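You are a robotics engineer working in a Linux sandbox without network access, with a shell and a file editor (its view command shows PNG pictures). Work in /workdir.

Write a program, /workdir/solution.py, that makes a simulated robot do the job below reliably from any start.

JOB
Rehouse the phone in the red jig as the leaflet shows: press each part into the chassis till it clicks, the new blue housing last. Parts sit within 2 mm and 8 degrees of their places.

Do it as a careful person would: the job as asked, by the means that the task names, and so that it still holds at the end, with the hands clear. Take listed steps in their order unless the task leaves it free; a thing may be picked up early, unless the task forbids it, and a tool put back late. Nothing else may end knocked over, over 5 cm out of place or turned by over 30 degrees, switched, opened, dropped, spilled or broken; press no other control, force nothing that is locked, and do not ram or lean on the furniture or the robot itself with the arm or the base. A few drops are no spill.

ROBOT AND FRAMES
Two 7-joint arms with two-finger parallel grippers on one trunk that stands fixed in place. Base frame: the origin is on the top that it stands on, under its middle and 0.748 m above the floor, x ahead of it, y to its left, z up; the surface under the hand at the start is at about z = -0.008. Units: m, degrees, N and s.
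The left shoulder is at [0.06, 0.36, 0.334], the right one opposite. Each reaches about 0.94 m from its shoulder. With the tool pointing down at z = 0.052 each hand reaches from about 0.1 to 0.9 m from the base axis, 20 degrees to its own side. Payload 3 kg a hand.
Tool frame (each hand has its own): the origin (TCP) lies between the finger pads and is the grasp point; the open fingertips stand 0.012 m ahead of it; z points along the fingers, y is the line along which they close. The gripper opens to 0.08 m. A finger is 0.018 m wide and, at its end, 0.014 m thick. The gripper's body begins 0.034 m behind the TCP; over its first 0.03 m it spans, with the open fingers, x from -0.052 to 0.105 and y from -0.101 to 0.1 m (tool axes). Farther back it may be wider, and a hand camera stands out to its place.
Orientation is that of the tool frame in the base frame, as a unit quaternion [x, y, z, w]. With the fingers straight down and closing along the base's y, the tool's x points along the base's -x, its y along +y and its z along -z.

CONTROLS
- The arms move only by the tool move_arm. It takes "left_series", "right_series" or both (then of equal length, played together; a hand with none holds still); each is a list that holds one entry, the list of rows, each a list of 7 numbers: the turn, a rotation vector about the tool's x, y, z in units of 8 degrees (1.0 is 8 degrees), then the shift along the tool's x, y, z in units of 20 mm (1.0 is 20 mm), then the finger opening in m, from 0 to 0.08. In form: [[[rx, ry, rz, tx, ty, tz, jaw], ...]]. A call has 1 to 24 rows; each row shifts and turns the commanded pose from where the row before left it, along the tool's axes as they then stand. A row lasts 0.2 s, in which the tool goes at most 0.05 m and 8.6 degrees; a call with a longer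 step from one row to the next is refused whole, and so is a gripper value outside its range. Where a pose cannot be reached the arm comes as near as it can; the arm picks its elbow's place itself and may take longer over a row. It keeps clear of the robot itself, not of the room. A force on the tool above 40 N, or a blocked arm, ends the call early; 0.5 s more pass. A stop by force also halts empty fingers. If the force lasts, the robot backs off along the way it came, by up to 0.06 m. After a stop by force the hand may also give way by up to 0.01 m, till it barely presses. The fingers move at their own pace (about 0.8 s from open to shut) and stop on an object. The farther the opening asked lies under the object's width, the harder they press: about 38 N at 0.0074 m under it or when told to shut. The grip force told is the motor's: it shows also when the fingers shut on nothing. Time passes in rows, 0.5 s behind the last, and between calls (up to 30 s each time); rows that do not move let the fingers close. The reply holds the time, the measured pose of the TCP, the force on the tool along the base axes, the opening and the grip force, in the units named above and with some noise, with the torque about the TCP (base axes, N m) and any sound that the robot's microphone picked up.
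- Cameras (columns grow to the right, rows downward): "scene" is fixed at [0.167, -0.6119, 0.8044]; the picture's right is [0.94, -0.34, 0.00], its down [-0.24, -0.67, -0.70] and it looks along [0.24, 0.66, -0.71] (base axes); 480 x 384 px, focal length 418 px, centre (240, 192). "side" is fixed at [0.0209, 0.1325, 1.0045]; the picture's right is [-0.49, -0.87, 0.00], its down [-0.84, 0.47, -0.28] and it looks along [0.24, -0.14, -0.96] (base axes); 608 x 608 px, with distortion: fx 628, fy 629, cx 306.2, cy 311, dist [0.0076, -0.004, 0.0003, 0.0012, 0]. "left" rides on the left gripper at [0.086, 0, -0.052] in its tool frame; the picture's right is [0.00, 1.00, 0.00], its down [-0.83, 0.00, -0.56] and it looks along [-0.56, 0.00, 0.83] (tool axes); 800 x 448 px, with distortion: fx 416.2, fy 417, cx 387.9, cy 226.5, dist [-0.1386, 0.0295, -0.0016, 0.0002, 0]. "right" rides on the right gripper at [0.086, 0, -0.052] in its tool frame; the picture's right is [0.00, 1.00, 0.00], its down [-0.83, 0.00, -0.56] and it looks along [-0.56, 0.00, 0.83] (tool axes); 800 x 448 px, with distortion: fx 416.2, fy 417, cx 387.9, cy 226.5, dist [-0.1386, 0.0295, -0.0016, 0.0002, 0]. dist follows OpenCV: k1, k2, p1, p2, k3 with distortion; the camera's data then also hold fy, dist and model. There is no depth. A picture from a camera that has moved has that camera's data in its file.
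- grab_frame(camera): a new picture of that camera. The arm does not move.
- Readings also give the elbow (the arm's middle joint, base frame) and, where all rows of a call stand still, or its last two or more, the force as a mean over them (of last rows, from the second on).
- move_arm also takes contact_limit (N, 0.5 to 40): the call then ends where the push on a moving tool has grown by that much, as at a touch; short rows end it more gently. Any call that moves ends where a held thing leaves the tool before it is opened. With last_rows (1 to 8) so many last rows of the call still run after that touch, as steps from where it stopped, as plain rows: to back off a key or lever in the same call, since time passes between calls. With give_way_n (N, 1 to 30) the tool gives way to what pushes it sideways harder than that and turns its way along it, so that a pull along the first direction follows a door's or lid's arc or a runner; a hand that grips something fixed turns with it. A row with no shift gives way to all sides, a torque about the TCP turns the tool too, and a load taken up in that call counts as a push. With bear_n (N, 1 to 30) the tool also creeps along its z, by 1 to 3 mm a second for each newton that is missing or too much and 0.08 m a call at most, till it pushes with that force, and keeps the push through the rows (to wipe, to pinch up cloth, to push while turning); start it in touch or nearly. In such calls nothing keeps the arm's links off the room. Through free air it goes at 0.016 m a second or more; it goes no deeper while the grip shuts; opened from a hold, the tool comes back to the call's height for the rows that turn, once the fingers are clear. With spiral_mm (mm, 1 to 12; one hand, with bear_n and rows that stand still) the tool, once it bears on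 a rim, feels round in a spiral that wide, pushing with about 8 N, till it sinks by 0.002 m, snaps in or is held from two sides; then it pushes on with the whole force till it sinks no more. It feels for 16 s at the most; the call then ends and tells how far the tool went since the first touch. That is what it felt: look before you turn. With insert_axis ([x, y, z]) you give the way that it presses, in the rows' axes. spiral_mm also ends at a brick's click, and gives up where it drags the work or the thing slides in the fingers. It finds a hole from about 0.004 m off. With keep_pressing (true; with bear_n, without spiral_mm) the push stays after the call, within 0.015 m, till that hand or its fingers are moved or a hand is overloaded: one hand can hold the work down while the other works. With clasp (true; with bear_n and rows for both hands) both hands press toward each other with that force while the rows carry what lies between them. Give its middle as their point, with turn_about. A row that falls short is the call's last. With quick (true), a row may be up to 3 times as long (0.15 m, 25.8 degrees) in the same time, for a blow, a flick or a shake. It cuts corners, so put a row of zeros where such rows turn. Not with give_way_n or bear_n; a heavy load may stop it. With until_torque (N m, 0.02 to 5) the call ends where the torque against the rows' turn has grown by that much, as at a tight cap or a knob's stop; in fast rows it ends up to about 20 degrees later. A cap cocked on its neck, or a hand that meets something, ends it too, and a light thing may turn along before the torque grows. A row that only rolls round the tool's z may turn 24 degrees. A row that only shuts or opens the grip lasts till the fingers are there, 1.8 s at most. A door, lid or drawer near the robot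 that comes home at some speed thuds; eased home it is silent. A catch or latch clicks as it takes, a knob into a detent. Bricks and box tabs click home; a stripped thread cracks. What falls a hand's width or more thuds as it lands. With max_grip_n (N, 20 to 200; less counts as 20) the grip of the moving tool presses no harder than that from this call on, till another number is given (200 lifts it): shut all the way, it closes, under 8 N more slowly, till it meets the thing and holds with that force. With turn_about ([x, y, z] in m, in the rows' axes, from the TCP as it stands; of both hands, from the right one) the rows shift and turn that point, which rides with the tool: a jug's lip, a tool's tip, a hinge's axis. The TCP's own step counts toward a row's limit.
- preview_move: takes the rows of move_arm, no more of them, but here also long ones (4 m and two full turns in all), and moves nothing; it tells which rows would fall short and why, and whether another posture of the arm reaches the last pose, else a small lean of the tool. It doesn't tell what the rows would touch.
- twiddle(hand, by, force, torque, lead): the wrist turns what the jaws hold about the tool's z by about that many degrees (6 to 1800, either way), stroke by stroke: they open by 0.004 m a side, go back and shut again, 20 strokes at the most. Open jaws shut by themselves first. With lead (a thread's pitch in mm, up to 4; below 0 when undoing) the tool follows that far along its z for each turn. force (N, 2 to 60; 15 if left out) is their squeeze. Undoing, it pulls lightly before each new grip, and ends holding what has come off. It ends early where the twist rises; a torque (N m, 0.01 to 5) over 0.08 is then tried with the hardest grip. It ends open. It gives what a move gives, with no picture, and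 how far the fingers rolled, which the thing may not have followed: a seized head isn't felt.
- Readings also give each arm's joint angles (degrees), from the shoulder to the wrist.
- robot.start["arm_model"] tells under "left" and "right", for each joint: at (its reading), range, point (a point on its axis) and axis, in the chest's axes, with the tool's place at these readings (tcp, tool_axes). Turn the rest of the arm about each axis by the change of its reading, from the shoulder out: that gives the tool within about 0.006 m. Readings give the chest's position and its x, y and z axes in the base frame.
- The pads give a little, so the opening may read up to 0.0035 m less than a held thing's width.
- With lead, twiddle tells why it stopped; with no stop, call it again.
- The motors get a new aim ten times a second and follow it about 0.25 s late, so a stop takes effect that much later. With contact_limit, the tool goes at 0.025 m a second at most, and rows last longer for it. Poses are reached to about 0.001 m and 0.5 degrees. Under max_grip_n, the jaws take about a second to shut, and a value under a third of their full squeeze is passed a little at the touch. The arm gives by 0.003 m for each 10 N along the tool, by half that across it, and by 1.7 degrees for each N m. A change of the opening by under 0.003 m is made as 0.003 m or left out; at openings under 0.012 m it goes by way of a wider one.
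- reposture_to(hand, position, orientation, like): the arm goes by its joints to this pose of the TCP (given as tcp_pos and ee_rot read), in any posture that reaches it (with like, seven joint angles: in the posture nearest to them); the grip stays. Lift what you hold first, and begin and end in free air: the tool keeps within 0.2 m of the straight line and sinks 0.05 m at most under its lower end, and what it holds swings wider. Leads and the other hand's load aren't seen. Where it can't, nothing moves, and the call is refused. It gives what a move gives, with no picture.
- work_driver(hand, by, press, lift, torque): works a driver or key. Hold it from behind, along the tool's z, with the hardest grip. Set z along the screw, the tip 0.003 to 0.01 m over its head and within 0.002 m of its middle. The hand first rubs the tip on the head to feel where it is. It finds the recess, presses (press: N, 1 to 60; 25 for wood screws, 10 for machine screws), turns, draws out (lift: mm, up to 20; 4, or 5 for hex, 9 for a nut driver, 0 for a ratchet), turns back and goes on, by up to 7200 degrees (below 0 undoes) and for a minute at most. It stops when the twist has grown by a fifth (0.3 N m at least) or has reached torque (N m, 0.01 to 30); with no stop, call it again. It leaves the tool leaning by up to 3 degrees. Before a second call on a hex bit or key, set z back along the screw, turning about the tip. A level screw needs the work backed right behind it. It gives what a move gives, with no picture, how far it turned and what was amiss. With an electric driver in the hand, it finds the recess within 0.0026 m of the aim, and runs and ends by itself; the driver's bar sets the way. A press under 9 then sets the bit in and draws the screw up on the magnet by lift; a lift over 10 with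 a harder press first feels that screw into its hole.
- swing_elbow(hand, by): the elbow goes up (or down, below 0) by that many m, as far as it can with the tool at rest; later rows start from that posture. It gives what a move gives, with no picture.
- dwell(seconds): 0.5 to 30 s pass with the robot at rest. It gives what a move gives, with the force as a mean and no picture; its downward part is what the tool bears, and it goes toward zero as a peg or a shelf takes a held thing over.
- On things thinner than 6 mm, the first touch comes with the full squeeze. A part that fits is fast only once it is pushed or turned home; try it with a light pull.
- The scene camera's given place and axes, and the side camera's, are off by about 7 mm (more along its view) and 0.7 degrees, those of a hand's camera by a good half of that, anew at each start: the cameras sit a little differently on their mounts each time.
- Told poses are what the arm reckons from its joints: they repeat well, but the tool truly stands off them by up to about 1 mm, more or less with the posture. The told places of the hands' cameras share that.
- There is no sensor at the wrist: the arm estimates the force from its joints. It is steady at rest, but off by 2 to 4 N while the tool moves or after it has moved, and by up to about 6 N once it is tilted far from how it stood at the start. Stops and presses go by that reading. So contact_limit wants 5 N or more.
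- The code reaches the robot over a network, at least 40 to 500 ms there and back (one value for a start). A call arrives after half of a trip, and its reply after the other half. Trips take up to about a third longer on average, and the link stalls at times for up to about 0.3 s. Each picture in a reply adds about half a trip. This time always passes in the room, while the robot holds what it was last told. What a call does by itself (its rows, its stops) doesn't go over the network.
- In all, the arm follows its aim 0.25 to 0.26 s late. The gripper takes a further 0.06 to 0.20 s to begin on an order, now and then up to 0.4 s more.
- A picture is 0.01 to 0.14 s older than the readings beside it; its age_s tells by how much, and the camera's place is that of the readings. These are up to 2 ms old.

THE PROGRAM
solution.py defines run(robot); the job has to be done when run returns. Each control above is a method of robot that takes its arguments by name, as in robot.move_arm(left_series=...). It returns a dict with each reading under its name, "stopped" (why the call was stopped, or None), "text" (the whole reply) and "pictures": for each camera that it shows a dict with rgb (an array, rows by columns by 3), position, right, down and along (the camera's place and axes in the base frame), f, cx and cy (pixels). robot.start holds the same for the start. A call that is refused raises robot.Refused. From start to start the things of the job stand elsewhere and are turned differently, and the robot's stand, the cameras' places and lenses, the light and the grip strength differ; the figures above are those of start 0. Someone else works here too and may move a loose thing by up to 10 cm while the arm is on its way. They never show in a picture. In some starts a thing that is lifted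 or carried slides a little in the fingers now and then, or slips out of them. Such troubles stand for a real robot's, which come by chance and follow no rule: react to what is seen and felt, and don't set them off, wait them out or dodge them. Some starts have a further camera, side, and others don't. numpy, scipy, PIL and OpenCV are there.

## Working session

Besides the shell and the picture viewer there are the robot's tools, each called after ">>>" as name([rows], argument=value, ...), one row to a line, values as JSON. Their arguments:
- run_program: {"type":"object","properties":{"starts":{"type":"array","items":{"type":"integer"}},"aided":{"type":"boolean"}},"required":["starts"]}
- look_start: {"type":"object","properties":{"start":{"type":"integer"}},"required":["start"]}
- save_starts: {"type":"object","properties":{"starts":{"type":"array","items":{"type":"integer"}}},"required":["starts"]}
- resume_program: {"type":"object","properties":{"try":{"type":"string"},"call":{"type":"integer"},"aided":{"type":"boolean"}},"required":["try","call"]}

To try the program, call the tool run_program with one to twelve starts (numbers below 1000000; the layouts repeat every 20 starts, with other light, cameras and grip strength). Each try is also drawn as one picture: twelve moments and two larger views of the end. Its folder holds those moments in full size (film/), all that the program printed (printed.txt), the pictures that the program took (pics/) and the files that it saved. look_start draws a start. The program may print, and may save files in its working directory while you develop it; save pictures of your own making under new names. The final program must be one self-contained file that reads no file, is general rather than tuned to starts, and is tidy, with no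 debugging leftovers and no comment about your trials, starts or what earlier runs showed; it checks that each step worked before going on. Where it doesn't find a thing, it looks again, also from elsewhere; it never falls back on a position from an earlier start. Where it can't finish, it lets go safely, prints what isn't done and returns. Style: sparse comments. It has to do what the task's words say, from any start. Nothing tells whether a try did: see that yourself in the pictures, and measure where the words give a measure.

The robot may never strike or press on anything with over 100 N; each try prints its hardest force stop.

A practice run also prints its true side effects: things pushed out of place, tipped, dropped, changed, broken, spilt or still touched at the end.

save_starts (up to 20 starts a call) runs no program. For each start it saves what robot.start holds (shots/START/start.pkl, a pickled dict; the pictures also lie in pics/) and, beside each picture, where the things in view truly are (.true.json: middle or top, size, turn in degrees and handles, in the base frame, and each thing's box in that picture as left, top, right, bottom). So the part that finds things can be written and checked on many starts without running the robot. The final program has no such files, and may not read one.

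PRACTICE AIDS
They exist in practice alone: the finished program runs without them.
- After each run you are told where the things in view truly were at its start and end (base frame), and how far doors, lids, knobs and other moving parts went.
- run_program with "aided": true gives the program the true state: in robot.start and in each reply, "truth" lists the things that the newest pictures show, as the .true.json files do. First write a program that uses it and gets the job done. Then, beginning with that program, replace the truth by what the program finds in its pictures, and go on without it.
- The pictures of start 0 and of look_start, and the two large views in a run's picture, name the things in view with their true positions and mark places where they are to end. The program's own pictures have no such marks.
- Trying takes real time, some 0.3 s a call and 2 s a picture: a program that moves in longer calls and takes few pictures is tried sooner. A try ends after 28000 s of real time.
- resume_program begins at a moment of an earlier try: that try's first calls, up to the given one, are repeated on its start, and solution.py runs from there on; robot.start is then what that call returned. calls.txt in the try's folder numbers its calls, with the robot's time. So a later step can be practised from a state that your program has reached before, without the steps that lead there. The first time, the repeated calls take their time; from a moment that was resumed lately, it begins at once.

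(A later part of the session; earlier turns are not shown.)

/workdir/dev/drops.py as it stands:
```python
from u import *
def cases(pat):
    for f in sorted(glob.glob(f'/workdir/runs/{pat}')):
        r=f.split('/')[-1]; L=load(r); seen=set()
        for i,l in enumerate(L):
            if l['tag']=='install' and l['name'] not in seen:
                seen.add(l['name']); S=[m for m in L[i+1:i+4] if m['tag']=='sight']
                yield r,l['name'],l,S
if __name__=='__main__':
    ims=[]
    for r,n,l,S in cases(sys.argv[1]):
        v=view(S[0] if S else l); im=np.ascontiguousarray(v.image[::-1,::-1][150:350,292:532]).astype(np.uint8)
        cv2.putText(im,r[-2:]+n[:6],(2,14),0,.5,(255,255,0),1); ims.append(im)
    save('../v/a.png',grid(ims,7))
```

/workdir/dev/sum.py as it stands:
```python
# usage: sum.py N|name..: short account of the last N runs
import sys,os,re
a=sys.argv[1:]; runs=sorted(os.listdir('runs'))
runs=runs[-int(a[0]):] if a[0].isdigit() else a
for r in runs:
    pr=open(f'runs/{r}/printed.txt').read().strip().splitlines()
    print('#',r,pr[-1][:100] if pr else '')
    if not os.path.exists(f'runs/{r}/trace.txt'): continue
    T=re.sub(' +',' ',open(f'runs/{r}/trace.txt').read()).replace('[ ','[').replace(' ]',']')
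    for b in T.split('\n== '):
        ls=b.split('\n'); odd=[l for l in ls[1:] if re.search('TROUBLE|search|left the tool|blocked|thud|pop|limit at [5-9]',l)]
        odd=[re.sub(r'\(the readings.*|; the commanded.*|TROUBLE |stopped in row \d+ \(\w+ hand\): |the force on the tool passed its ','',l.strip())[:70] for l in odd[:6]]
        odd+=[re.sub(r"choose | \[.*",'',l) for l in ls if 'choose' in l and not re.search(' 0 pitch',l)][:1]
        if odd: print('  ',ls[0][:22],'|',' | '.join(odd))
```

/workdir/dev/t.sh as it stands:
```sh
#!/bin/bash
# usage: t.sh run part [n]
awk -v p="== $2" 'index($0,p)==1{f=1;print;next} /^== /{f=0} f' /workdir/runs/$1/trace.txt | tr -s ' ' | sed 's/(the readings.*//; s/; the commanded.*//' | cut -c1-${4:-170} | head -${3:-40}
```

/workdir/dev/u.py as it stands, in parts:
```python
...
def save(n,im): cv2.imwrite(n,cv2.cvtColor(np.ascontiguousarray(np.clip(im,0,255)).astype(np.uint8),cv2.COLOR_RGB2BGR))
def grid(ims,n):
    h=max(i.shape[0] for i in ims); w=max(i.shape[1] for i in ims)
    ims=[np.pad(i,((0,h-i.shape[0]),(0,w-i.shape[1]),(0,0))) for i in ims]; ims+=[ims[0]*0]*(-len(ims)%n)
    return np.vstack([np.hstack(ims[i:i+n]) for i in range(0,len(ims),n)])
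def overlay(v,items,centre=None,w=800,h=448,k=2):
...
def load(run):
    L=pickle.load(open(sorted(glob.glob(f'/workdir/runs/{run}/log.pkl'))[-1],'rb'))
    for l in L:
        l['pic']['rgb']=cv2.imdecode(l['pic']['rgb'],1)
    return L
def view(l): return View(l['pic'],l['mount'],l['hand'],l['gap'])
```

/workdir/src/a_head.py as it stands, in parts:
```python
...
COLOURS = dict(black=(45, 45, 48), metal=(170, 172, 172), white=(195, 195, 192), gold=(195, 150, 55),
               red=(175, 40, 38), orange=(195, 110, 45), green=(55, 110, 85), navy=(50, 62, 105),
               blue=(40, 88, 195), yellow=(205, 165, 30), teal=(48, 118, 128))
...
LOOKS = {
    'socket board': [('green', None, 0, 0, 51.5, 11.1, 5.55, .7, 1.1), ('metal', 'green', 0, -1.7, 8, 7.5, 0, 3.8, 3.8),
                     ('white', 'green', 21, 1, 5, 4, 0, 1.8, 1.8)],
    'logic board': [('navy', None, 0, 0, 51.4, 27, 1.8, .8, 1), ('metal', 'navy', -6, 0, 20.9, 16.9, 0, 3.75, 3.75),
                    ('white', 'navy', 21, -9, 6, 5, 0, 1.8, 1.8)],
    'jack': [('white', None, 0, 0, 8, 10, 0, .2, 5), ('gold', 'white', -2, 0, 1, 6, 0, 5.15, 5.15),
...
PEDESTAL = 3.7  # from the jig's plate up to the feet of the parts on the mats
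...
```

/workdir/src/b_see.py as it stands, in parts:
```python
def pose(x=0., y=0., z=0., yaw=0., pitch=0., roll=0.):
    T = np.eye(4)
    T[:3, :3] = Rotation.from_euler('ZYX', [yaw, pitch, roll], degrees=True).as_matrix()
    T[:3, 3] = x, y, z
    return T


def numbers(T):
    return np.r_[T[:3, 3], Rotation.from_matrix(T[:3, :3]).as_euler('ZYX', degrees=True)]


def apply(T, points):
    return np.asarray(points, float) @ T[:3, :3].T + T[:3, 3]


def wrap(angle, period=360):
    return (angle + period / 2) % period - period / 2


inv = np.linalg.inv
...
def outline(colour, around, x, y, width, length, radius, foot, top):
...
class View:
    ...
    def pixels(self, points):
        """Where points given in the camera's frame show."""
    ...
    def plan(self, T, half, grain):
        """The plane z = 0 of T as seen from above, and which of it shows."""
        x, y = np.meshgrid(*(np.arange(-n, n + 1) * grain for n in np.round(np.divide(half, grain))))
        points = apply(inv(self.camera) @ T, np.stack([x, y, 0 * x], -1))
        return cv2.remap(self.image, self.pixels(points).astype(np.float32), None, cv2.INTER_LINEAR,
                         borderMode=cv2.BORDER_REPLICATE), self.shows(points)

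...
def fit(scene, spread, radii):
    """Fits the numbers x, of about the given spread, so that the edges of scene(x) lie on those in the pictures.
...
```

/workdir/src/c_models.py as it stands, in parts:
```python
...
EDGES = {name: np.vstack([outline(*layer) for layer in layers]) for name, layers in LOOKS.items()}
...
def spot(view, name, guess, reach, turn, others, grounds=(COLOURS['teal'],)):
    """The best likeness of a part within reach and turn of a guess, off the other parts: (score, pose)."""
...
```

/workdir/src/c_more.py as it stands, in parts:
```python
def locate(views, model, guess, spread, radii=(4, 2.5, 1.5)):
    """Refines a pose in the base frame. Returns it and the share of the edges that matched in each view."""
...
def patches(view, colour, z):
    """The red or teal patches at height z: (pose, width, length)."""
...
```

```bash
cd /workdir && python3 dev/sum.py 10; cp -r src src_old3
```

```text
# 034_start50 The phone is rehoused.
   motor 231.9 | >> 258.2 ['heard: snap', 'the held thing left the tool
# 034_start51 The phone is rehoused.
   camera 206.3 |  right 30 pitch 0 y 0 1.9 crowd 0.0 0.0 after 0
   loudspeaker 294.2 | >> 333.8 ['limit at 62 N 
# 034_start52 The phone is rehoused.
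# 034_start53 The phone is rehoused.
   socket board 29.2 |  right 90 pitch 0 y -2 3.3 crowd 0.0 0.0 after 5
   logic board 96.5 | >> 129.6 ['the held thing left the tool | the left arm was stopped 129.6
   motor 306.7 |  right 90 pitch 0 y 0 2.8 crowd 0.0 0.0 after 13
   loudspeaker 348.9 | >> 382.4 ['limit at 56 N 
# 034_start54 The phone is rehoused.
   housing 568.0 |  left 22 pitch 24 y 44 11.7 crowd 0.0 0.0 after 43
# 034_start55 The phone is rehoused.
# 034_start56 The phone is rehoused.
   jack 182.3 | >> 219.2 ['heard: snap', 'limit at 59 N 
   camera 221.5 |  right 15 pitch 0 y 0 2.0 crowd 0.0 0.0 after 0
# 034_start57 The phone is rehoused.
# 034_start58 The phone is rehoused.
   loudspeaker 296.9 | >> 330.2 ['limit at 54 N 
# 034_start84 The phone is rehoused.
   socket board 29.3 |  right 90 pitch -18 y -2 14.8 crowd 0.0 9.5 after 22
   logic board 103.5 | >> 129.7 ['the held thing left the tool | the fingers missed it 130.5
   loudspeaker 345.7 |  right 90 pitch 0 y 0 2.5 crowd 0.0 0.0 after 1
```

View /workdir/runs/034_start58/film.png

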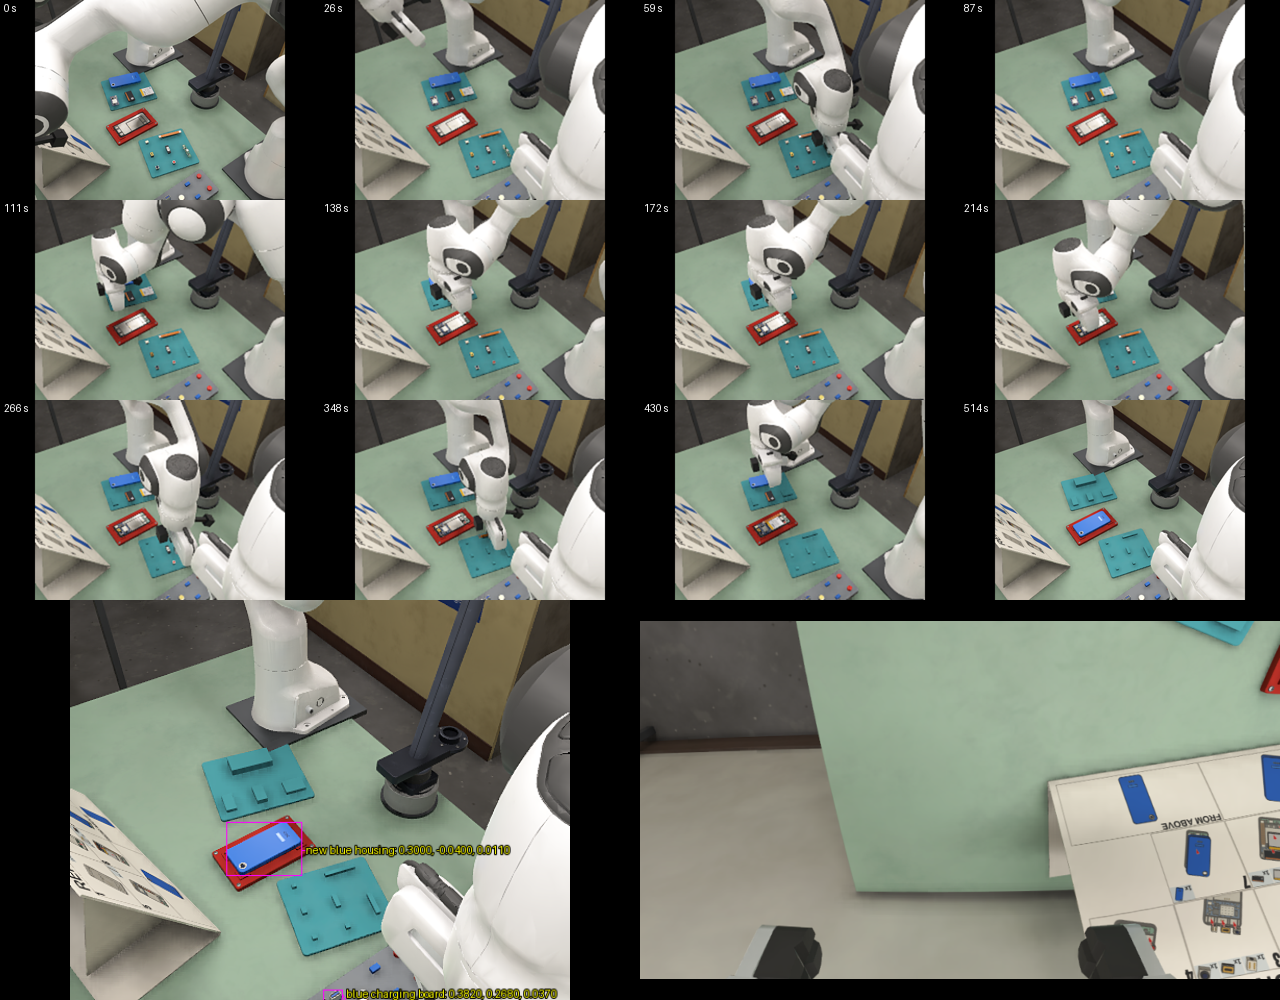

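```bash
cd /workdir && dev/t.sh 034_start58 motor; dev/t.sh 034_start50 motor; dev/t.sh 034_start53 logic; dev/t.sh 034_start84 logic; cd dev; python3 - <<'E'
from u import *
ims=[]
for r in sorted(glob.glob('../runs/034*')):
    L=load(r.split('/')[-1])
    l=[l for l in L if l['tag']=='follow' and l['name']=='shield'][0]
    v=view(l); im=v.plan(l['chassis']@pose(z=6),(36,68),.28)[0][::-1]; ims.append(im)
save('../v/a.png',grid(ims,5))
E
```

```text
== motor 246.3
 choose right 0 pitch 0 y 0 0.7 crowd 0.0 0.0 after 0 []
 chassis [0.2 0.27 0.06 0.03] [0.92]
 late (array([-0.16, -0.33, 0.32]), array([-1.66, 0.75, 0. ])) [-0.7 -0.5 -1.9]
 RESYNC (array([-0.16, -0.33, 0.32]), array([-1.76, 0.77, 0. ])) [-0.8 -0.4 -1.7]
 view 0.88 [-0.46 -0.32 -0. 0. ] [1.]
 sight [ 270.8 164.38 8.09 -104.74] 0.9861111111111112 z over jig 3.78
 settle 4 [-0.05 0.05 -0.19 0.26 0.26 -0.2 ]
 grip gap 8.3 [2.7 0.2 0.7] [-0.05 -0.17 0.39]
 held [ 0.2 0.19 0.28 -0. ] 0.64
 settle 1 [-0.21 -0.41 -0.19 0.17 0.09 0.2 ]
 down [-0.31 0.19 2.21 0.17 0.2 0.09] [-0.8 -0.3 -1.3]
 chassis [-0.28 0.15 0.04 -0.37] [0.93]
 inspect [-0.07 -0.04 0. -0. ] [1.]
 >> 293.8 ['heard: snap'] [-2.8 -4.8 16.9]
 >> 294.8 ['stopped in row 2 (right hand): the force on the tool passed its limit at 40 N 
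 press 0.9/3.2 -0.2/16.9 0.0/5.4 1
== motor 231.9
 choose right 0 pitch 0 y 0 0.1 crowd 0.0 0.0 after 0 []
 chassis [-0.51 0.29 0.05 0.19] [0.92]
 view 0.88 [-0.44 0.3 -0. 0. ] [1.]
 sight [326.51 164.91 9.69 -91.5 ] 0.9722222222222222 z over jig 3.73
 settle 1 [-0.42 -0.4 0.21 0.13 -0. 0.11]
 grip gap 7.8 [-0.2 -0.3 0.7] [ 0.32 0.48 -0.31]
 held [-0.61 -0.24 -0.35 0. ] 0.72
 settle 3 [ 0.03 -0.51 0.32 -0.07 0.01 0.11]
 >> 258.2 ['heard: snap', 'stopped in row 3 (right hand): the held thing left the tool
 down [-0.41 0.02 1.82 -0.07 0.11 0.01] [-0.4 0.7 1.8]
 chassis [ 0.42 0.06 -0.02 0.14] [0.93]
 inspect [ 0.21 -0.48 -0. -0. ] [1.]
 press 0.1/1.3 -0.1/6.6 -0.2/13.8 -0.3/17.1 -0.4/23.7 -0.4/27.0 -0.4/30.2 -0.6/33.4 0
== logic board 96.5
 late (array([-0.34, -0. , -0.23]), array([ 1.2, -1.1, 0.2])) [-0.8 1.1 0.2]
 choose left 0 pitch 0 y 0 0.5 crowd 0.0 0.0 after 0 []
 late (array([-0. , -0.23, -0.04]), array([2.41, 0.43, 0.9 ])) [0.3 0.8 1.7]
 RESYNC (array([-0. , -0.23, -0.04]), array([2.32, 0.53, 0.9 ])) [0.3 0.6 1.6]
 chassis [-0.43 0.33 0.01 0.13] [0.95]
 view 0.78 [-1.7 -0.47 0. 1.91] [0.97]
 sight [ 258.97 -122.52 12.05 -93.03] 0.9615869223178722 z over jig 3.88
 settle 2 [-0.69 0.39 0.05 -0.17 -0.12 0.11]
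 grip gap 20.0 [-0.9 1.2 4.1] [ 0.39 0.1 -0.05]
 >> 129.6 ['stopped in row 6 (left hand): the held thing left the tool
TROUBLE the left arm was stopped 129.6
 choose left 0 pitch 0 y 0 2.0 crowd 0.0 0.0 after 0 []
 chassis [0.08 0.08 0.03 0.02] [0.95]
 view 0.54 [ 31.29 -16.63 -0. -2.66] [0.41]
 sight [278.14 -52.77 -0.81 -94.52] 0.9238095238095239 z over jig -9.00
 settle 1 [ 0.06 0.33 0.2 0.16 -0.22 -0.12]
 grip gap 20.0 [0.6 1.6 1.8] [-0.1 -0.2 -0.21]
 held [ 0.17 -0.03 -0.02 0.16] 0.87
 settle 0 [-0.08 -0.13 0.23 0.36 0.11 0.01]
 down [-0.34 0.15 2.52 0.36 0.01 0.11] [0.5 1.2 0.2]
 chassis [-0.23 0.14 0.07 -0.25] [0.84]
 inspect [-0.01 -0.06 0. -0.02] [0.97]
 >> 162.7 ['heard: snap'] [ 0. 4.2 18.7]
 >> 163.7 ['stopped in row 2 (left hand): the force on the tool passed its limit at 44 N 
 press 1.5/5.3 1.4/8.6 1.1/15.0 -0.2/18.7 0.2/2.4 1
== logic board 103.5
 choose left 0 pitch 0 y 0 0.6 crowd 0.0 0.0 after 0 []
 chassis [-0.25 0.23 0.01 -0.26] [0.95]
 view 0.81 [-0.11 0.49 0. 1.72] [0.88]
 sight [ 212.05 -148.23 9.28 -101.01] 0.883379815419515 z over jig 3.90
 settle 0 [-0.43 -0.26 0.02 -0.01 0.11 0.01]
 >> 129.7 ['stopped in row 1 (left hand): the held thing left the tool
 grip gap 12.5 [1. 1.9 1.5] [ 0.28 -0.12 -1.62]
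TROUBLE the fingers missed it 130.5
 choose left 0 pitch 0 y 0 2.1 crowd 0.0 0.0 after 0 []
 chassis [ 0.06 -0.25 0.01 -0.01] [0.98]
 view 0.82 [0.23 0.01 0. 0.1 ] [0.88]
 sight [ 212.22 -148.45 9.19 -100.9 ] 0.8809906977698917 z over jig 3.80
 settle 0 [-0.5 0.04 0.11 -0. 0.23 0.02]
 grip gap 20.1 [1.2 0.7 1.4] [ 0.14 0.44 -0.21]
 held [ 0.14 0.03 0.05 -1.19] 0.68
 settle 0 [-0.31 0.06 -0.1 -0.08 -0.11 0.15]
 down [ 0.04 -0.02 2.48 -0.08 0.15 -0.11] [1.4 0.1 1.4]
 chassis [-0.03 0.25 0. 0.04] [0.88]
 inspect [-0.03 -0.08 0. 0.47] [0.83]
 >> 165.1 ['heard: snap'] [ 0.7 3.3 13.7]
 press 0.8/7.9 0.7/11.5 -0.0/13.7 -0.1/20.6 1
```

View /workdir/v/a.png

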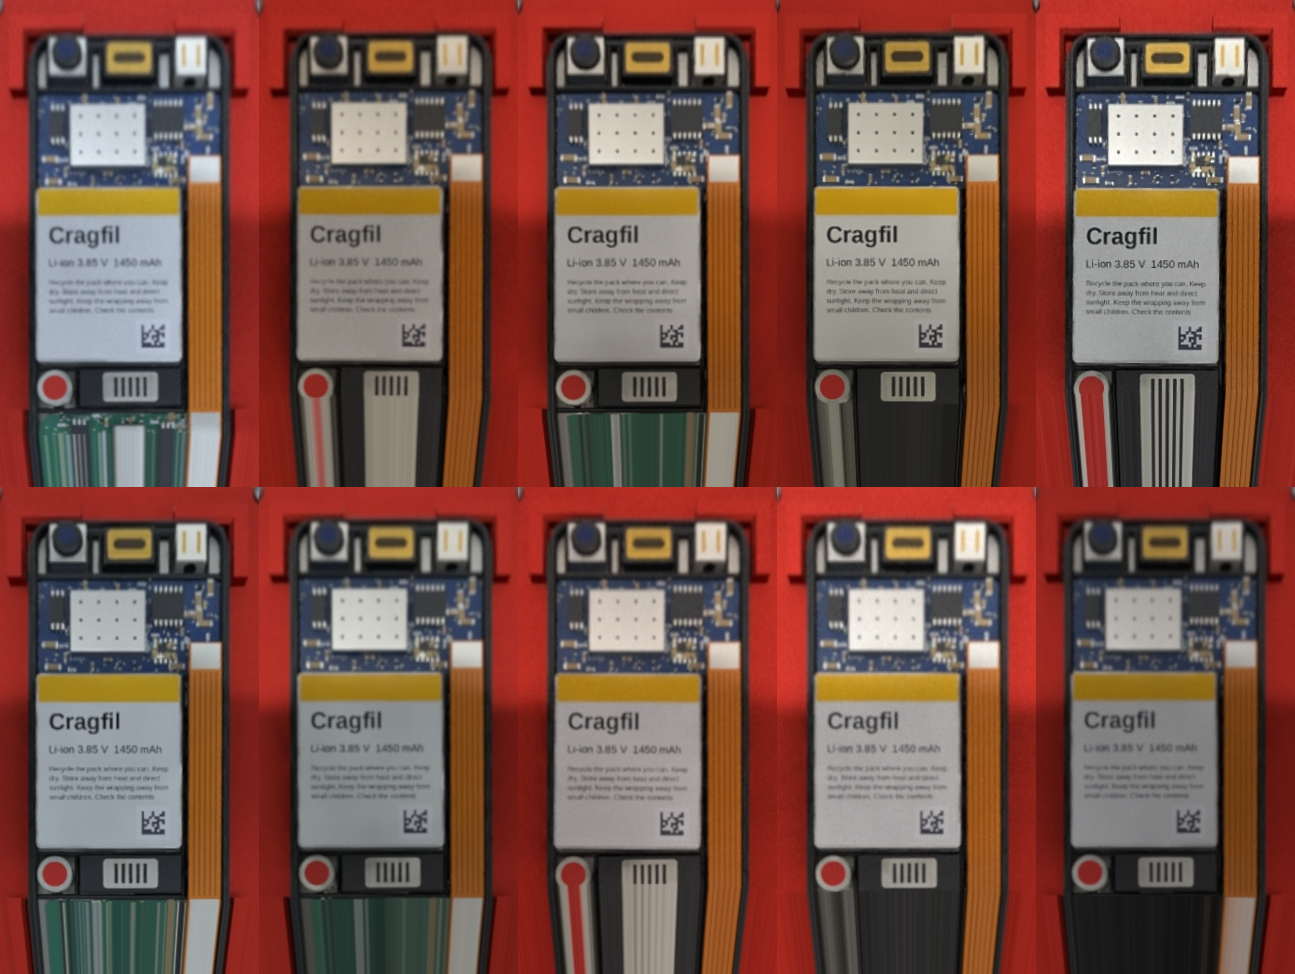

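```bash
cd /workdir && ls shots | head -30 | tr '\n' ' '; python3 - <<'E'
import json,glob
seen={}
for f in glob.glob('shots/*/pics/*.true.json')+glob.glob('shots/*/*.true.json'):
    d=json.load(open(f))
    for t in (d if isinstance(d,list) else d.get('things',d.get('truth',[]))):
        seen.setdefault(t['name'],t)
for n,t in seen.items():
    if any(k in n for k in ('mat','jig','chassis','board','camera','earpiece','jack','motor','speaker','strip','battery','housing')): print({k:v for k,v in t.items() if k!='box'})
E
cd dev; python3 - <<'E'
from u import *
L=load('034_start52')
print([(l['tag'],l['name']) for l in L][:12])
l=[l for l in L if l['tag']=='sight' and l['name']=='link strip'][0]; a=view(l).image[::-1,::-1]
l=[l for l in L if l['tag']=='sight' and l['name']=='housing'][0]; b=view(l).image[::-1,::-1]
l=L[-1]; c=view(l).image[::-1,::-1]
l=L[0]; d=view(l).image[::-1,::-1]
save('../v/a.png',grid([a,b,c,d],2))
E
```

```text
0 1 10 11 12 13 14 15 16 17 18 19 2 3 4 5 6 7 8 9 {'name': 'blue logic board', 'centre': [0.311, -0.123, 0.012], 'size': [0.051, 0.027, 0.004], 'yaw': -63.0, 'tilt': 0, 'foot_top_z': [0.01, 0.014]}
{'name': 'green socket board', 'centre': [0.18, 0.178, 0.012], 'size': [0.051, 0.011, 0.004], 'yaw': -96.0, 'tilt': 0, 'foot_top_z': [0.01, 0.014]}
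{'name': 'square camera', 'centre': [0.292, 0.187, 0.013], 'size': [0.01, 0.01, 0.007], 'yaw': -98.0, 'tilt': 0, 'foot_top_z': [0.01, 0.017]}
{'name': 'gold earpiece', 'centre': [0.285, 0.138, 0.012], 'size': [0.014, 0.01, 0.005], 'yaw': -100.0, 'tilt': 0, 'foot_top_z': [0.01, 0.014]}
{'name': 'white headphone jack', 'centre': [0.278, 0.088, 0.012], 'size': [0.008, 0.01, 0.005], 'yaw': -95.0, 'tilt': 0, 'foot_top_z': [0.01, 0.015]}
{'name': 'round vibration motor', 'centre': [0.238, 0.195, 0.012], 'size': [0.01, 0.01, 0.004], 'yaw': -97.0, 'tilt': 0, 'foot_top_z': [0.01, 0.014]}
{'name': 'long loudspeaker', 'centre': [0.231, 0.146, 0.012], 'size': [0.028, 0.01, 0.005], 'yaw': -99.0, 'tilt': 0, 'foot_top_z': [0.01, 0.015]}
{'name': 'orange link strip', 'centre': [0.195, 0.096, 0.012], 'size': [0.009, 0.079, 0.004], 'yaw': -101.0, 'tilt': 0, 'foot_top_z': [0.01, 0.014]}
{'name': 'black board shield', 'centre': [0.259, -0.152, 0.012], 'size': [0.051, 0.027, 0.005], 'yaw': -58.0, 'tilt': 0, 'foot_top_z': [0.01, 0.014]}
{'name': 'small phone battery', 'centre': [0.199, -0.186, 0.012], 'size': [0.04, 0.048, 0.006], 'yaw': -60.0, 'tilt': 0, 'foot_top_z': [0.01, 0.015]}
{'name': 'new blue housing', 'centre': [0.299, -0.238, 0.014], 'size': [0.058, 0.123, 0.008], 'yaw': -62.0, 'tilt': 0, 'foot_top_z': [0.01, 0.018]}
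{'name': 'blue charging board', 'centre': [0.356, 0.302, 0.039], 'size': [0.007, 0.04, 0.077], 'yaw': -89.0, 'tilt': 2, 'foot_top_z': [0.0, 0.077]}
{'name': 'stripped phone chassis', 'centre': [0.312, 0.042, 0.007], 'size': [0.058, 0.123, 0.006], 'yaw': -91.0, 'tilt': 0, 'foot_top_z': [0.004, 0.01]}
{'name': 'large parts mat', 'centre': [0.233, -0.116, 0.005], 'size': [0.17, 0.185, 0.02], 'yaw': -97.0, 'tilt': 0, 'foot_top_z': [-0.006, 0.015]}
{'name': 'small parts mat', 'centre': [0.324, 0.179, 0.001], 'size': [0.145, 0.16, 0.013], 'yaw': -102.0, 'tilt': 0, 'foot_top_z': [-0.006, 0.007]}
[('calibrate', None), ('calibrate', None), ('survey', None), ('survey', None), ('survey', None), ('survey', None), ('follow', 'socket board'), ('sight', 'socket board'), ('sight', 'socket board'), ('carry', 'socket board'), ('follow', 'socket board'), ('follow', 'logic board')]
```

View /workdir/v/a.png

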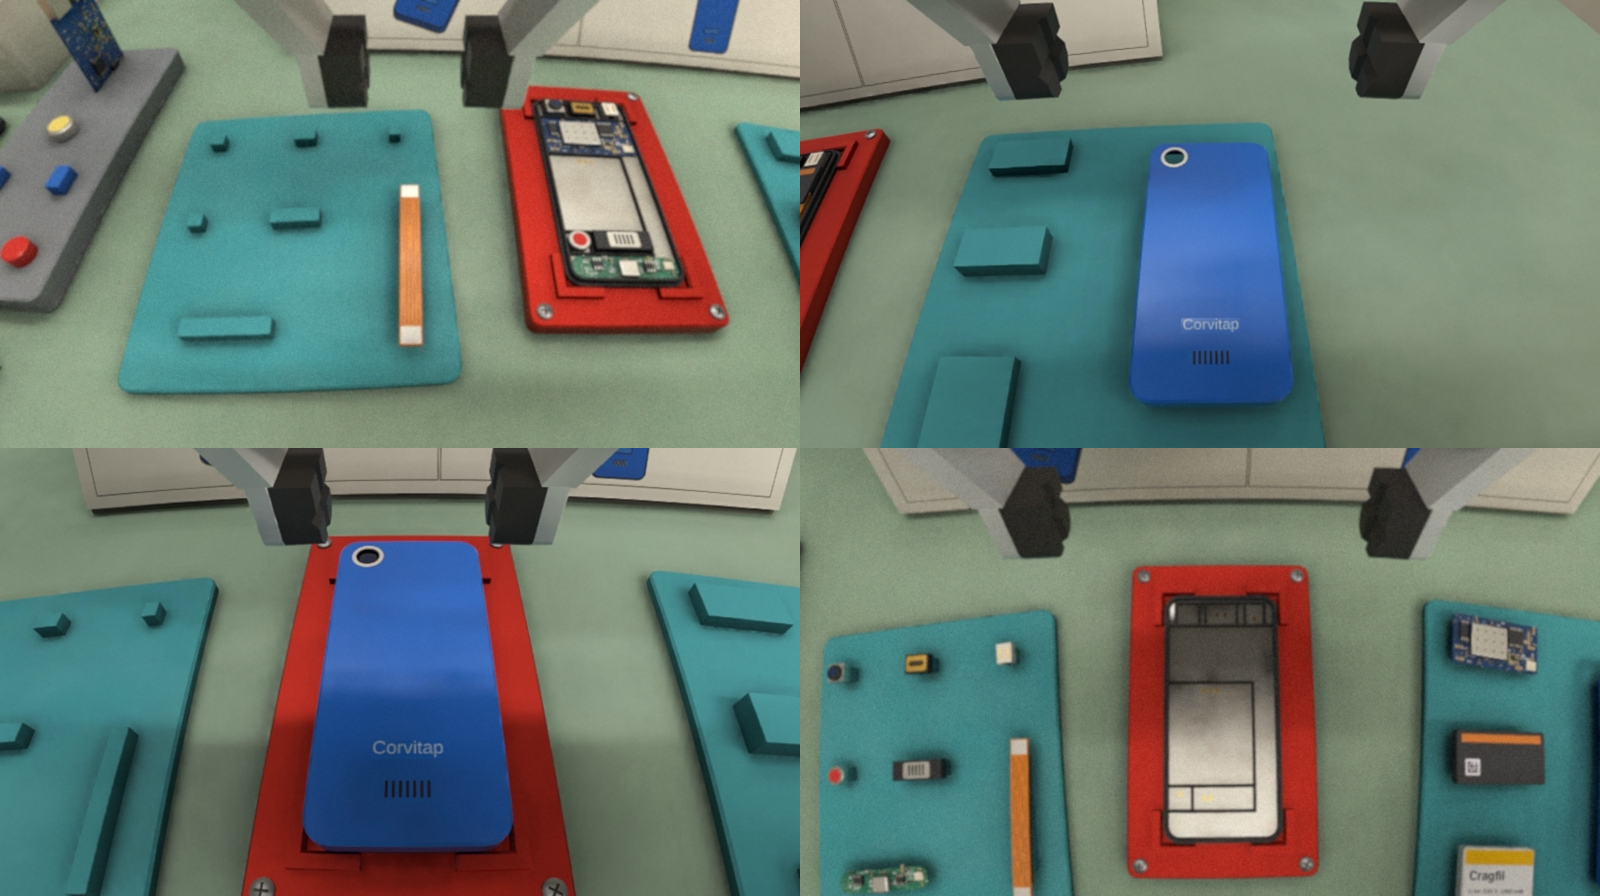

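```bash
cd /workdir/dev; python3 - <<'E'
from u import *
ims=[]
for r in '034_start52','034_start55','034_start84':
    L=load(r); ch=L[6]['chassis']; z=ch[2,3]; yaw=numbers(ch)[3]
    for k,(w,ln),names in (2,(145,160),['link strip','loudspeaker']),(4,(170,185),['housing','shield']):
        V=[view(l) for l in L[k:k+2]]
        for mat,W,Ln in patches(V[1],'teal',z-6):
            if W>100 and abs(W-w)<20:
                mat=pose(*mat[:3,3],yaw+wrap(numbers(mat)[3]-yaw,180))
                S=[view(l) for l in L if l['tag']=='sight' and l['name'] in names]
                E=outline('teal','white',0,0,w,ln,5,np.nan,0); E[:,6:]=.8,0,-.6
                T1,s1=locate(V,E,mat,[2,2,.01,2],(6,4,2.5,1.5))
                T,s=locate(V+S,E,mat,[2,2,2,2],(6,4,2.5,1.5))
                print(r,W,Ln,numbers(inv(mat)@T)[:4],numbers(inv(mat)@T1)[:4],T[2,3]-z,s)
                if r=='034_start52':
                    im=S[0].plan(T@pose(z=z+3.7-T[2,3]),(100,100),1/3)[0][::-1].astype(np.uint8).copy()
                    for i in range(0,601,30): im[i,::3]=255; im[::3,i]=255
                    ims.append(im)
save('../v/a.png',grid(ims,2))
E
grep -h "z over jig" ../runs/03[234]*/trace.txt | awk '{print $NF}' | sort -n | awk '$1<2.5' | tr '\n' ' '
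```

```text
034_start52 144.4213409423828 159.28977966308594 [-0.88  0.32  1.76 -0.15] [-0.02  0.1   0.01 -0.02] -4.240256236706935 [0.88 0.95 0.96 0.89 0.95 0.95]
034_start52 169.12399291992188 184.7283935546875 [-0.72 -0.13  1.95  0.19] [0.17 0.01 0.01 0.13] -4.04616994055279 [0.84 0.83 0.72 0.67 0.99 0.65]
034_start55 145.99996948242188 159.99996948242188 [ 0.44  0.57  1.88 -0.18] [ 0.32  0.53  0.01 -0.14] -4.115828558250048 [0.96 0.96 0.97 0.94 0.94 0.86]
034_start55 171.4847869873047 186.71511840820312 [0.21 0.14 1.48 0.05] [0.05 0.05 0.01 0.08] -4.51662726480042 [0.9  0.98 0.72 0.73 0.99 0.97]
034_start84 146.30857849121094 160.84950256347656 [-1.61  1.16  1.58 -0.12] [ 0.08 -0.48  0.    0.17] -4.419159874976863 [0.22 0.19 0.89 0.85 0.91 0.87]
034_start84 171.00172424316406 185.75857543945312 [-0.33  0.51  1.71 -0.09] [-0.13 -0.01  0.01 -0.05] -4.29050291254213 [0.84 0.9  0.68 0.68 0.82 0.6 ]
-9.84 -9.72 -9.66 -9.59 -9.55 -9.51 -9.47 -9.42 -9.40 -9.40 -9.36 -9.31 -9.30 -9.30 -9.29 -9.28 -9.27 -9.21 -9.21 -9.15 -9.11 -9.10 -9.00 -9.00 -8.99 -8.98 -8.97 -8.97 -8.92 -8.88 -8.86 -8.85 -8.81 -8.77 -8.76 -8.72 -8.61 -8.51 -8.41 -8.07 -7.66 -6.69 -5.97 -5.39 -5.10 -4.30 -3.85 -3.63 -3.48 -3.31 -3.21 -3.16 -3.16 -3.12 -3.06 -2.95 -2.94 -2.52 -2.32 -2.27 -2.02 -1.62 -0.98 -0.44 -0.42 -0.41 -0.06 0.01 0.14 0.30 0.37 0.38 0.42 0.58 0.70 0.71 0.84 2.07 
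```

View /workdir/v/a.png

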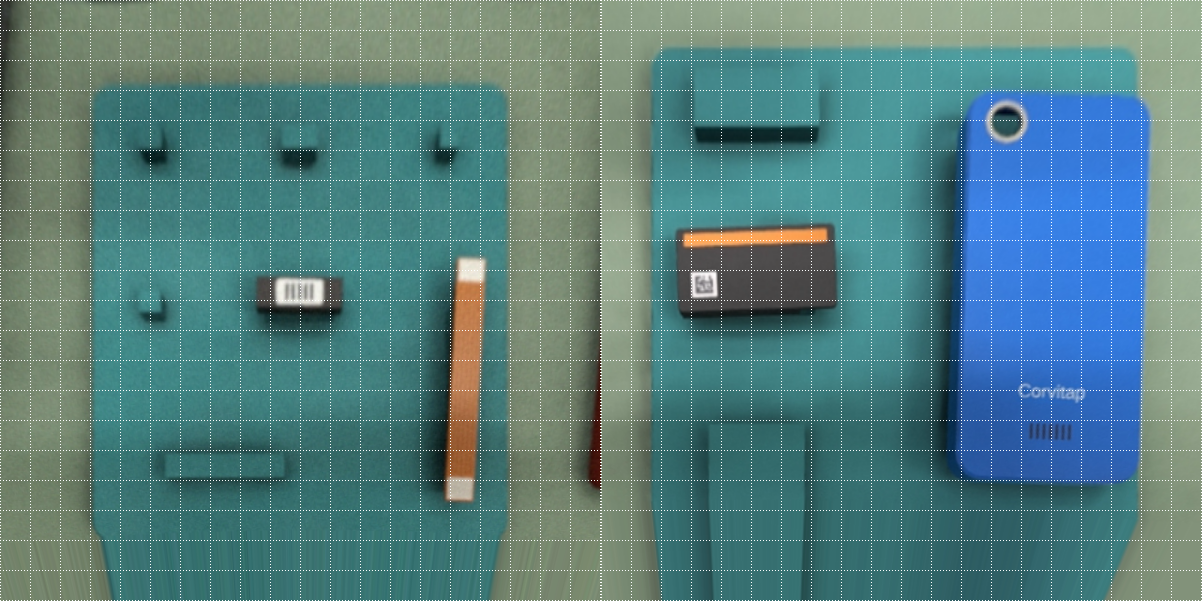

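```bash
cd /workdir/dev; grep -c "left the tool" ../runs/0[23]*/trace.txt | grep -v ':0' | tr '\n' ' '; cat > d6.py <<'E'
from drops import *
def locate6(views, model, guess, spread, radii=(4, 2.5, 1.5)):
    n=len(spread)
    def scene(x):
        drifts = np.r_[x[n:], 0, 0, 0].reshape(-1, 3)
        return [(v, model, inv(v.camera) @ pose(*drift) @ guess @ pose(*x[:n]), True) for v, drift in zip(views, drifts)]
    x, count = fit(scene, spread + [.05] * 3 * (len(views) - 1), radii)
    return guess @ pose(*x[:n]), count[:, 0] / np.maximum(count[:, 1], 20)
def allcases():
    out=[]
    for r,n,l,S in cases('033*'):
        if not S: continue
        hi=view(S[0]); lo=view(S[1]) if len(S)>1 and S[1]['t']-S[0]['t']<8 else None
        ch=S[0]['chassis']; p=apply(hi.hand,(0,0,102)); 
        out.append((r,n,hi,lo,ch,pose(p[0],p[1],ch[2,3]+PEDESTAL,numbers(ch)[3]),view(l)))
    return out
if __name__=='__main__':
  ims=[]
  for r,n,hi,lo,ch,g,v0 in allcases():
    t=time.time()
    ground = np.median(hi.plan(g, np.add(LOOKS[n][0][4:6], 5), 1)[0], (0, 1))
    score,found=spot(hi,n,g,40,45,{},[COLOURS['teal'],ground])
    V=[hi,lo or v0]
    sight=found[:3,3]-hi.camera[:3,3]; F=[]
    for rise in range(6,-15,-3):
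        start=pose(*sight*rise/sight[2])@found
        for a,b in [(0,0),(15,0),(-15,0),(0,15),(0,-15)]:
            T,s=locate6(V,EDGES[n],start@pose(pitch=a,roll=b),[2,2,2,5,8,8],(10,6,4,2.5,1.5))
            F.append((s.min(),rise,a,b,T))
    F.sort(key=lambda f:-f[0]); s,rise,a,b,T=F[0]
    print(r[-2:],n[:7],lo is not None,'%.2f %.2f'%(score,s),numbers(inv(pose(z=-3.7)@g)@T).round(1),sum(f[0]>s-.06 for f in F),'flat',sum(f[0]>s-.06 and f[2]==f[3]==0 for f in F),'%.1fs'%(time.time()-t))
    im=overlay(hi,[(EDGES[n],inv(hi.camera)@T)],hi.pixels(apply(inv(hi.camera),T[:3,3])),130,110,1.7).copy(); cv2.putText(im,r[-2:]+n[:6]+' %.2f'%s,(2,14),0,.5,(255,255,0),1); ims.append(im)
  save('../v/a.png',grid(ims,7))
E
time python3 d6.py
```

```text
../runs/030_start34/trace.txt:2 ../runs/032_start46/trace.txt:3 ../runs/033_start41/trace.txt:4 ../runs/034_start50/trace.txt:1 ../runs/034_start53/trace.txt:1 ../runs/034_start84/trace.txt:1 41 socket  True 0.49 0.58 [ -2.9   1.4   5.4  -6.2 -15.4  -3.7] 9 flat 3 1.0s
41 logic b True 0.81 0.95 [ 5.2  1.3  3.8 18.4  0.   0. ] 15 flat 5 1.1s
41 earpiec True 0.56 0.94 [ 0.2 -0.4  0.9 -5.5  0.1 -0.2] 17 flat 4 0.9s
41 jack True 0.80 0.41 [ 17.4 -34.4  11.5  -1.5  10.   -1.6] 1 flat 1 0.8s
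41 camera True 0.58 0.83 [-33.5  11.1  -9.3  36.6   0.4   2.9] 6 flat 1 0.8s
41 motor True 0.86 0.92 [ 0.3 -0.1 -3.2 -0.2 -0.9  0.1] 23 flat 5 0.6s
41 loudspe False 0.65 0.93 [-21.8 -12.6  -8.7  51.1   0.6  -0. ] 12 flat 3 1.2s
41 battery True 0.78 0.80 [-0.5  0.7  6.3  3.1 -1.7 -0.3] 14 flat 4 1.1s
41 shield True 0.84 0.78 [ 0.3  0.8 -3.  21.3  0.2 -0.1] 11 flat 5 1.2s
41 housing True 0.69 0.95 [  1.4   0.3   4.2  17.6 -14.6  -0. ] 24 flat 7 1.1s
45 socket  True 0.68 0.22 [ -6.   35.5   7.2  -5.4   2.2 -16.4] 10 flat 1 0.9s
45 logic b True 0.79 0.93 [ 5.5 -0.   3.4 -2.4  0.3  0.2] 16 flat 5 1.1s
45 earpiec True 0.63 0.92 [-24.8   3.6  -9.4  17.9   0.1   0.8] 10 flat 2 0.9s
45 jack True 0.68 0.37 [-23.6   6.   -9.2  -3.7   0.4  -0.9] 10 flat 3 0.8s
45 camera True 0.82 0.48 [ -0.7 -10.2   9.8   1.9   3.4 -35.9] 1 flat 0 0.8s
45 motor True 0.33 0.38 [ 10.7  -1.4   8.1  -0.7   2.6 -36. ] 3 flat 0 0.6s
45 loudspe True 0.49 0.88 [ 0.8 -1.4  4.2  1.1  0.4  0.3] 5 flat 2 1.3s
45 link st True 0.56 0.80 [-22.7   1.8  -9.2   7.2   8.1  -0.3] 10 flat 4 1.0s
45 battery True 0.67 0.99 [12.1  0.8 -2.5  3.7 19.7  1.4] 8 flat 2 1.1s
45 shield True 0.66 0.94 [ -2.8   0.5   1.6   0.7 -22.8  -0.2] 9 flat 2 1.2s
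45 housing True 0.53 0.98 [ 1.8 -1.9  4.3  1.   8.4 -0.2] 15 flat 5 1.1s
48 socket  True 0.36 0.22 [-68.1 -24.6   4.4 -32.8   6.7  15. ] 15 flat 4 1.0s
48 logic b True 0.61 0.93 [ 5.2 -0.1 -1.1 -5.9  5.7 -0.5] 16 flat 5 1.1s
48 earpiec True 0.68 0.73 [-0.3 -0.1 -3.2 -7.8  0.1  0.1] 12 flat 3 0.9s
48 jack True 0.82 0.95 [-0.5 -1.5 -8.3 -4.5  0.6 -7.7] 3 flat 1 0.8s
48 camera True 0.75 0.94 [ 0.3  0.6 -4.  -5.9 -0.1 -2.2] 21 flat 5 0.8s
48 motor True 0.85 1.00 [-0.5 -0.6 -3.3  0.3  0.9 -0.5] 24 flat 4 0.6s
48 loudspe True 0.49 0.90 [ -6.    9.1   3.7  29.4 -14.3  -7.6] 19 flat 4 1.3s
48 link st True 0.57 0.81 [-43.4  -1.4  -9.1 -20.   -1.   -0.5] 10 flat 2 1.0s
48 battery True 0.72 0.82 [-2.3  1.2  6.  -6.2 -0.9 -0.1] 12 flat 4 1.1s
48 shield True 0.61 0.70 [11.4 -4.3 -2.2  1.2 18.4  0.1] 1 flat 0 1.2s
48 housing True 0.47 0.83 [-0.3 -0.2 -1.  -5.3 -0.2 -1.8] 2 flat 0 1.2s
real	0m34.279s
user	0m33.965s
sys	0m0.523s
```

View /workdir/v/a.png

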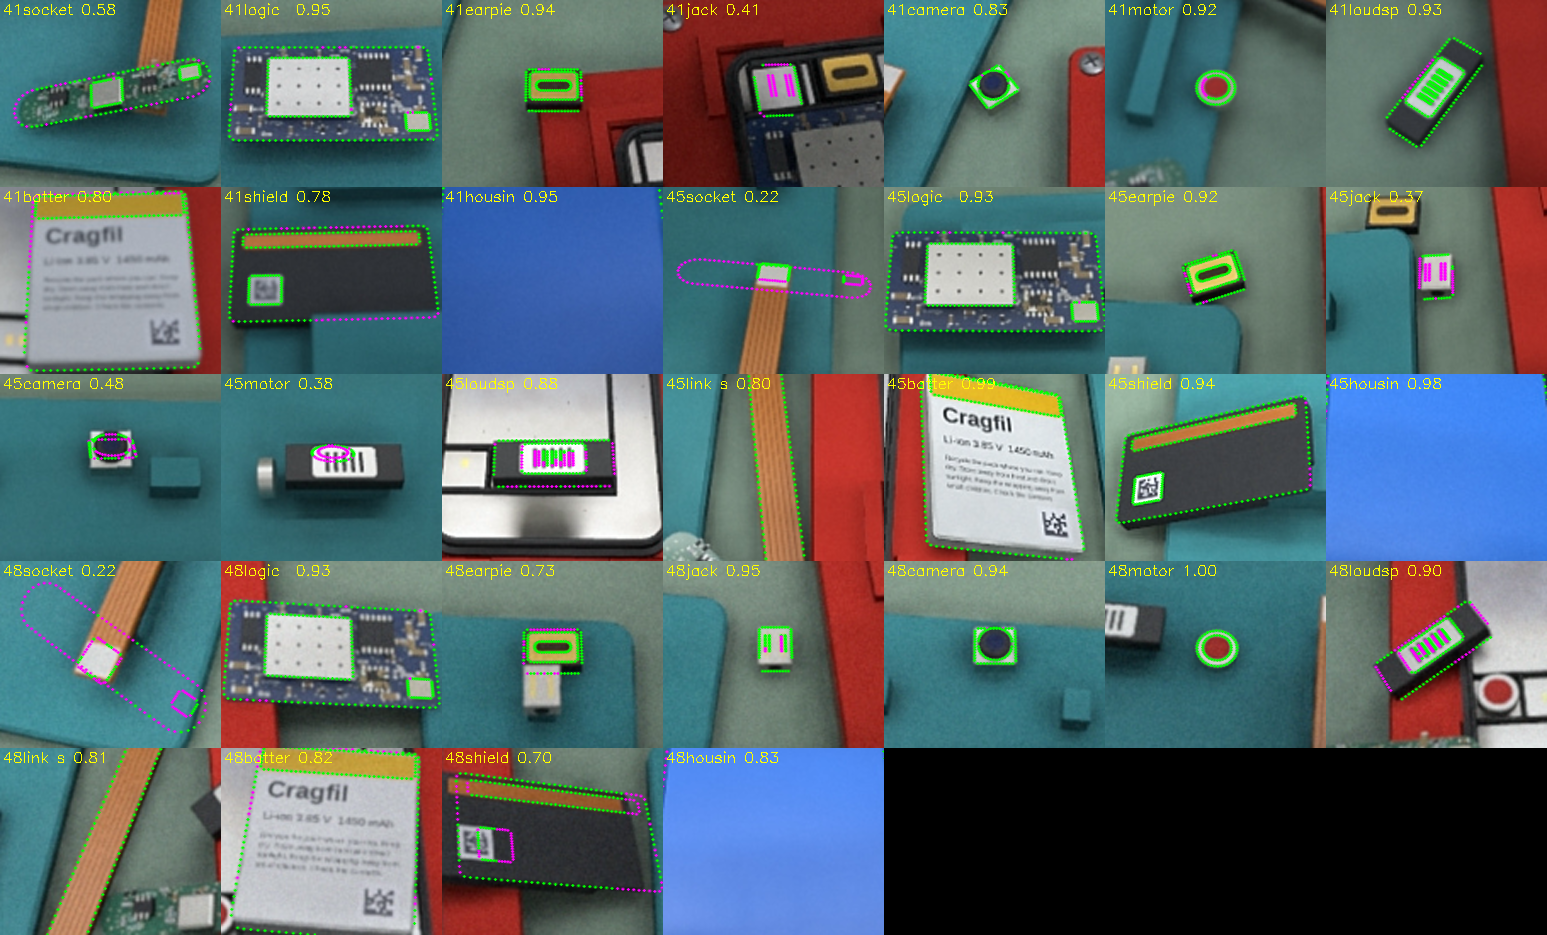

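```bash
cd /workdir/dev; python3 - <<'E'
from d6 import *
ims=[]
for r,n,hi,lo,ch,g,v0 in allcases():
    if n=='housing':
        L=load(r); l=[l for l in L if l['tag']=='sight' and l['name']=='housing'][1]; h=l['hand']@inv(pose(10,0,-16))
        p=apply(h,(0,0,12)); T=pose(p[0],p[1],ch[2,3]+10.7,numbers(h@np.diag([-1.,1,-1,1]))[3]-90)
        im=hi.plan(T,(60,70),1/3)[0][::-1].astype(np.uint8).copy()
        for i in range(0,421,30): im[i,::3]=255
        for i in range(0,361,30): im[::3,i]=255
        ims.append(im)
    if n=='jack' and r[-2:]!='48' or n=='camera' and r[-2:]=='45':
        s,f=spot(hi,n,g,40,45,{})
        ims.append(np.vstack([overlay(v,[],v.pixels(apply(inv(v.camera),f[:3,3])),120,70,3) for v in (hi,lo)]))
save('../v/a.png',grid(ims,3))
E
```

```text
(no output)
```

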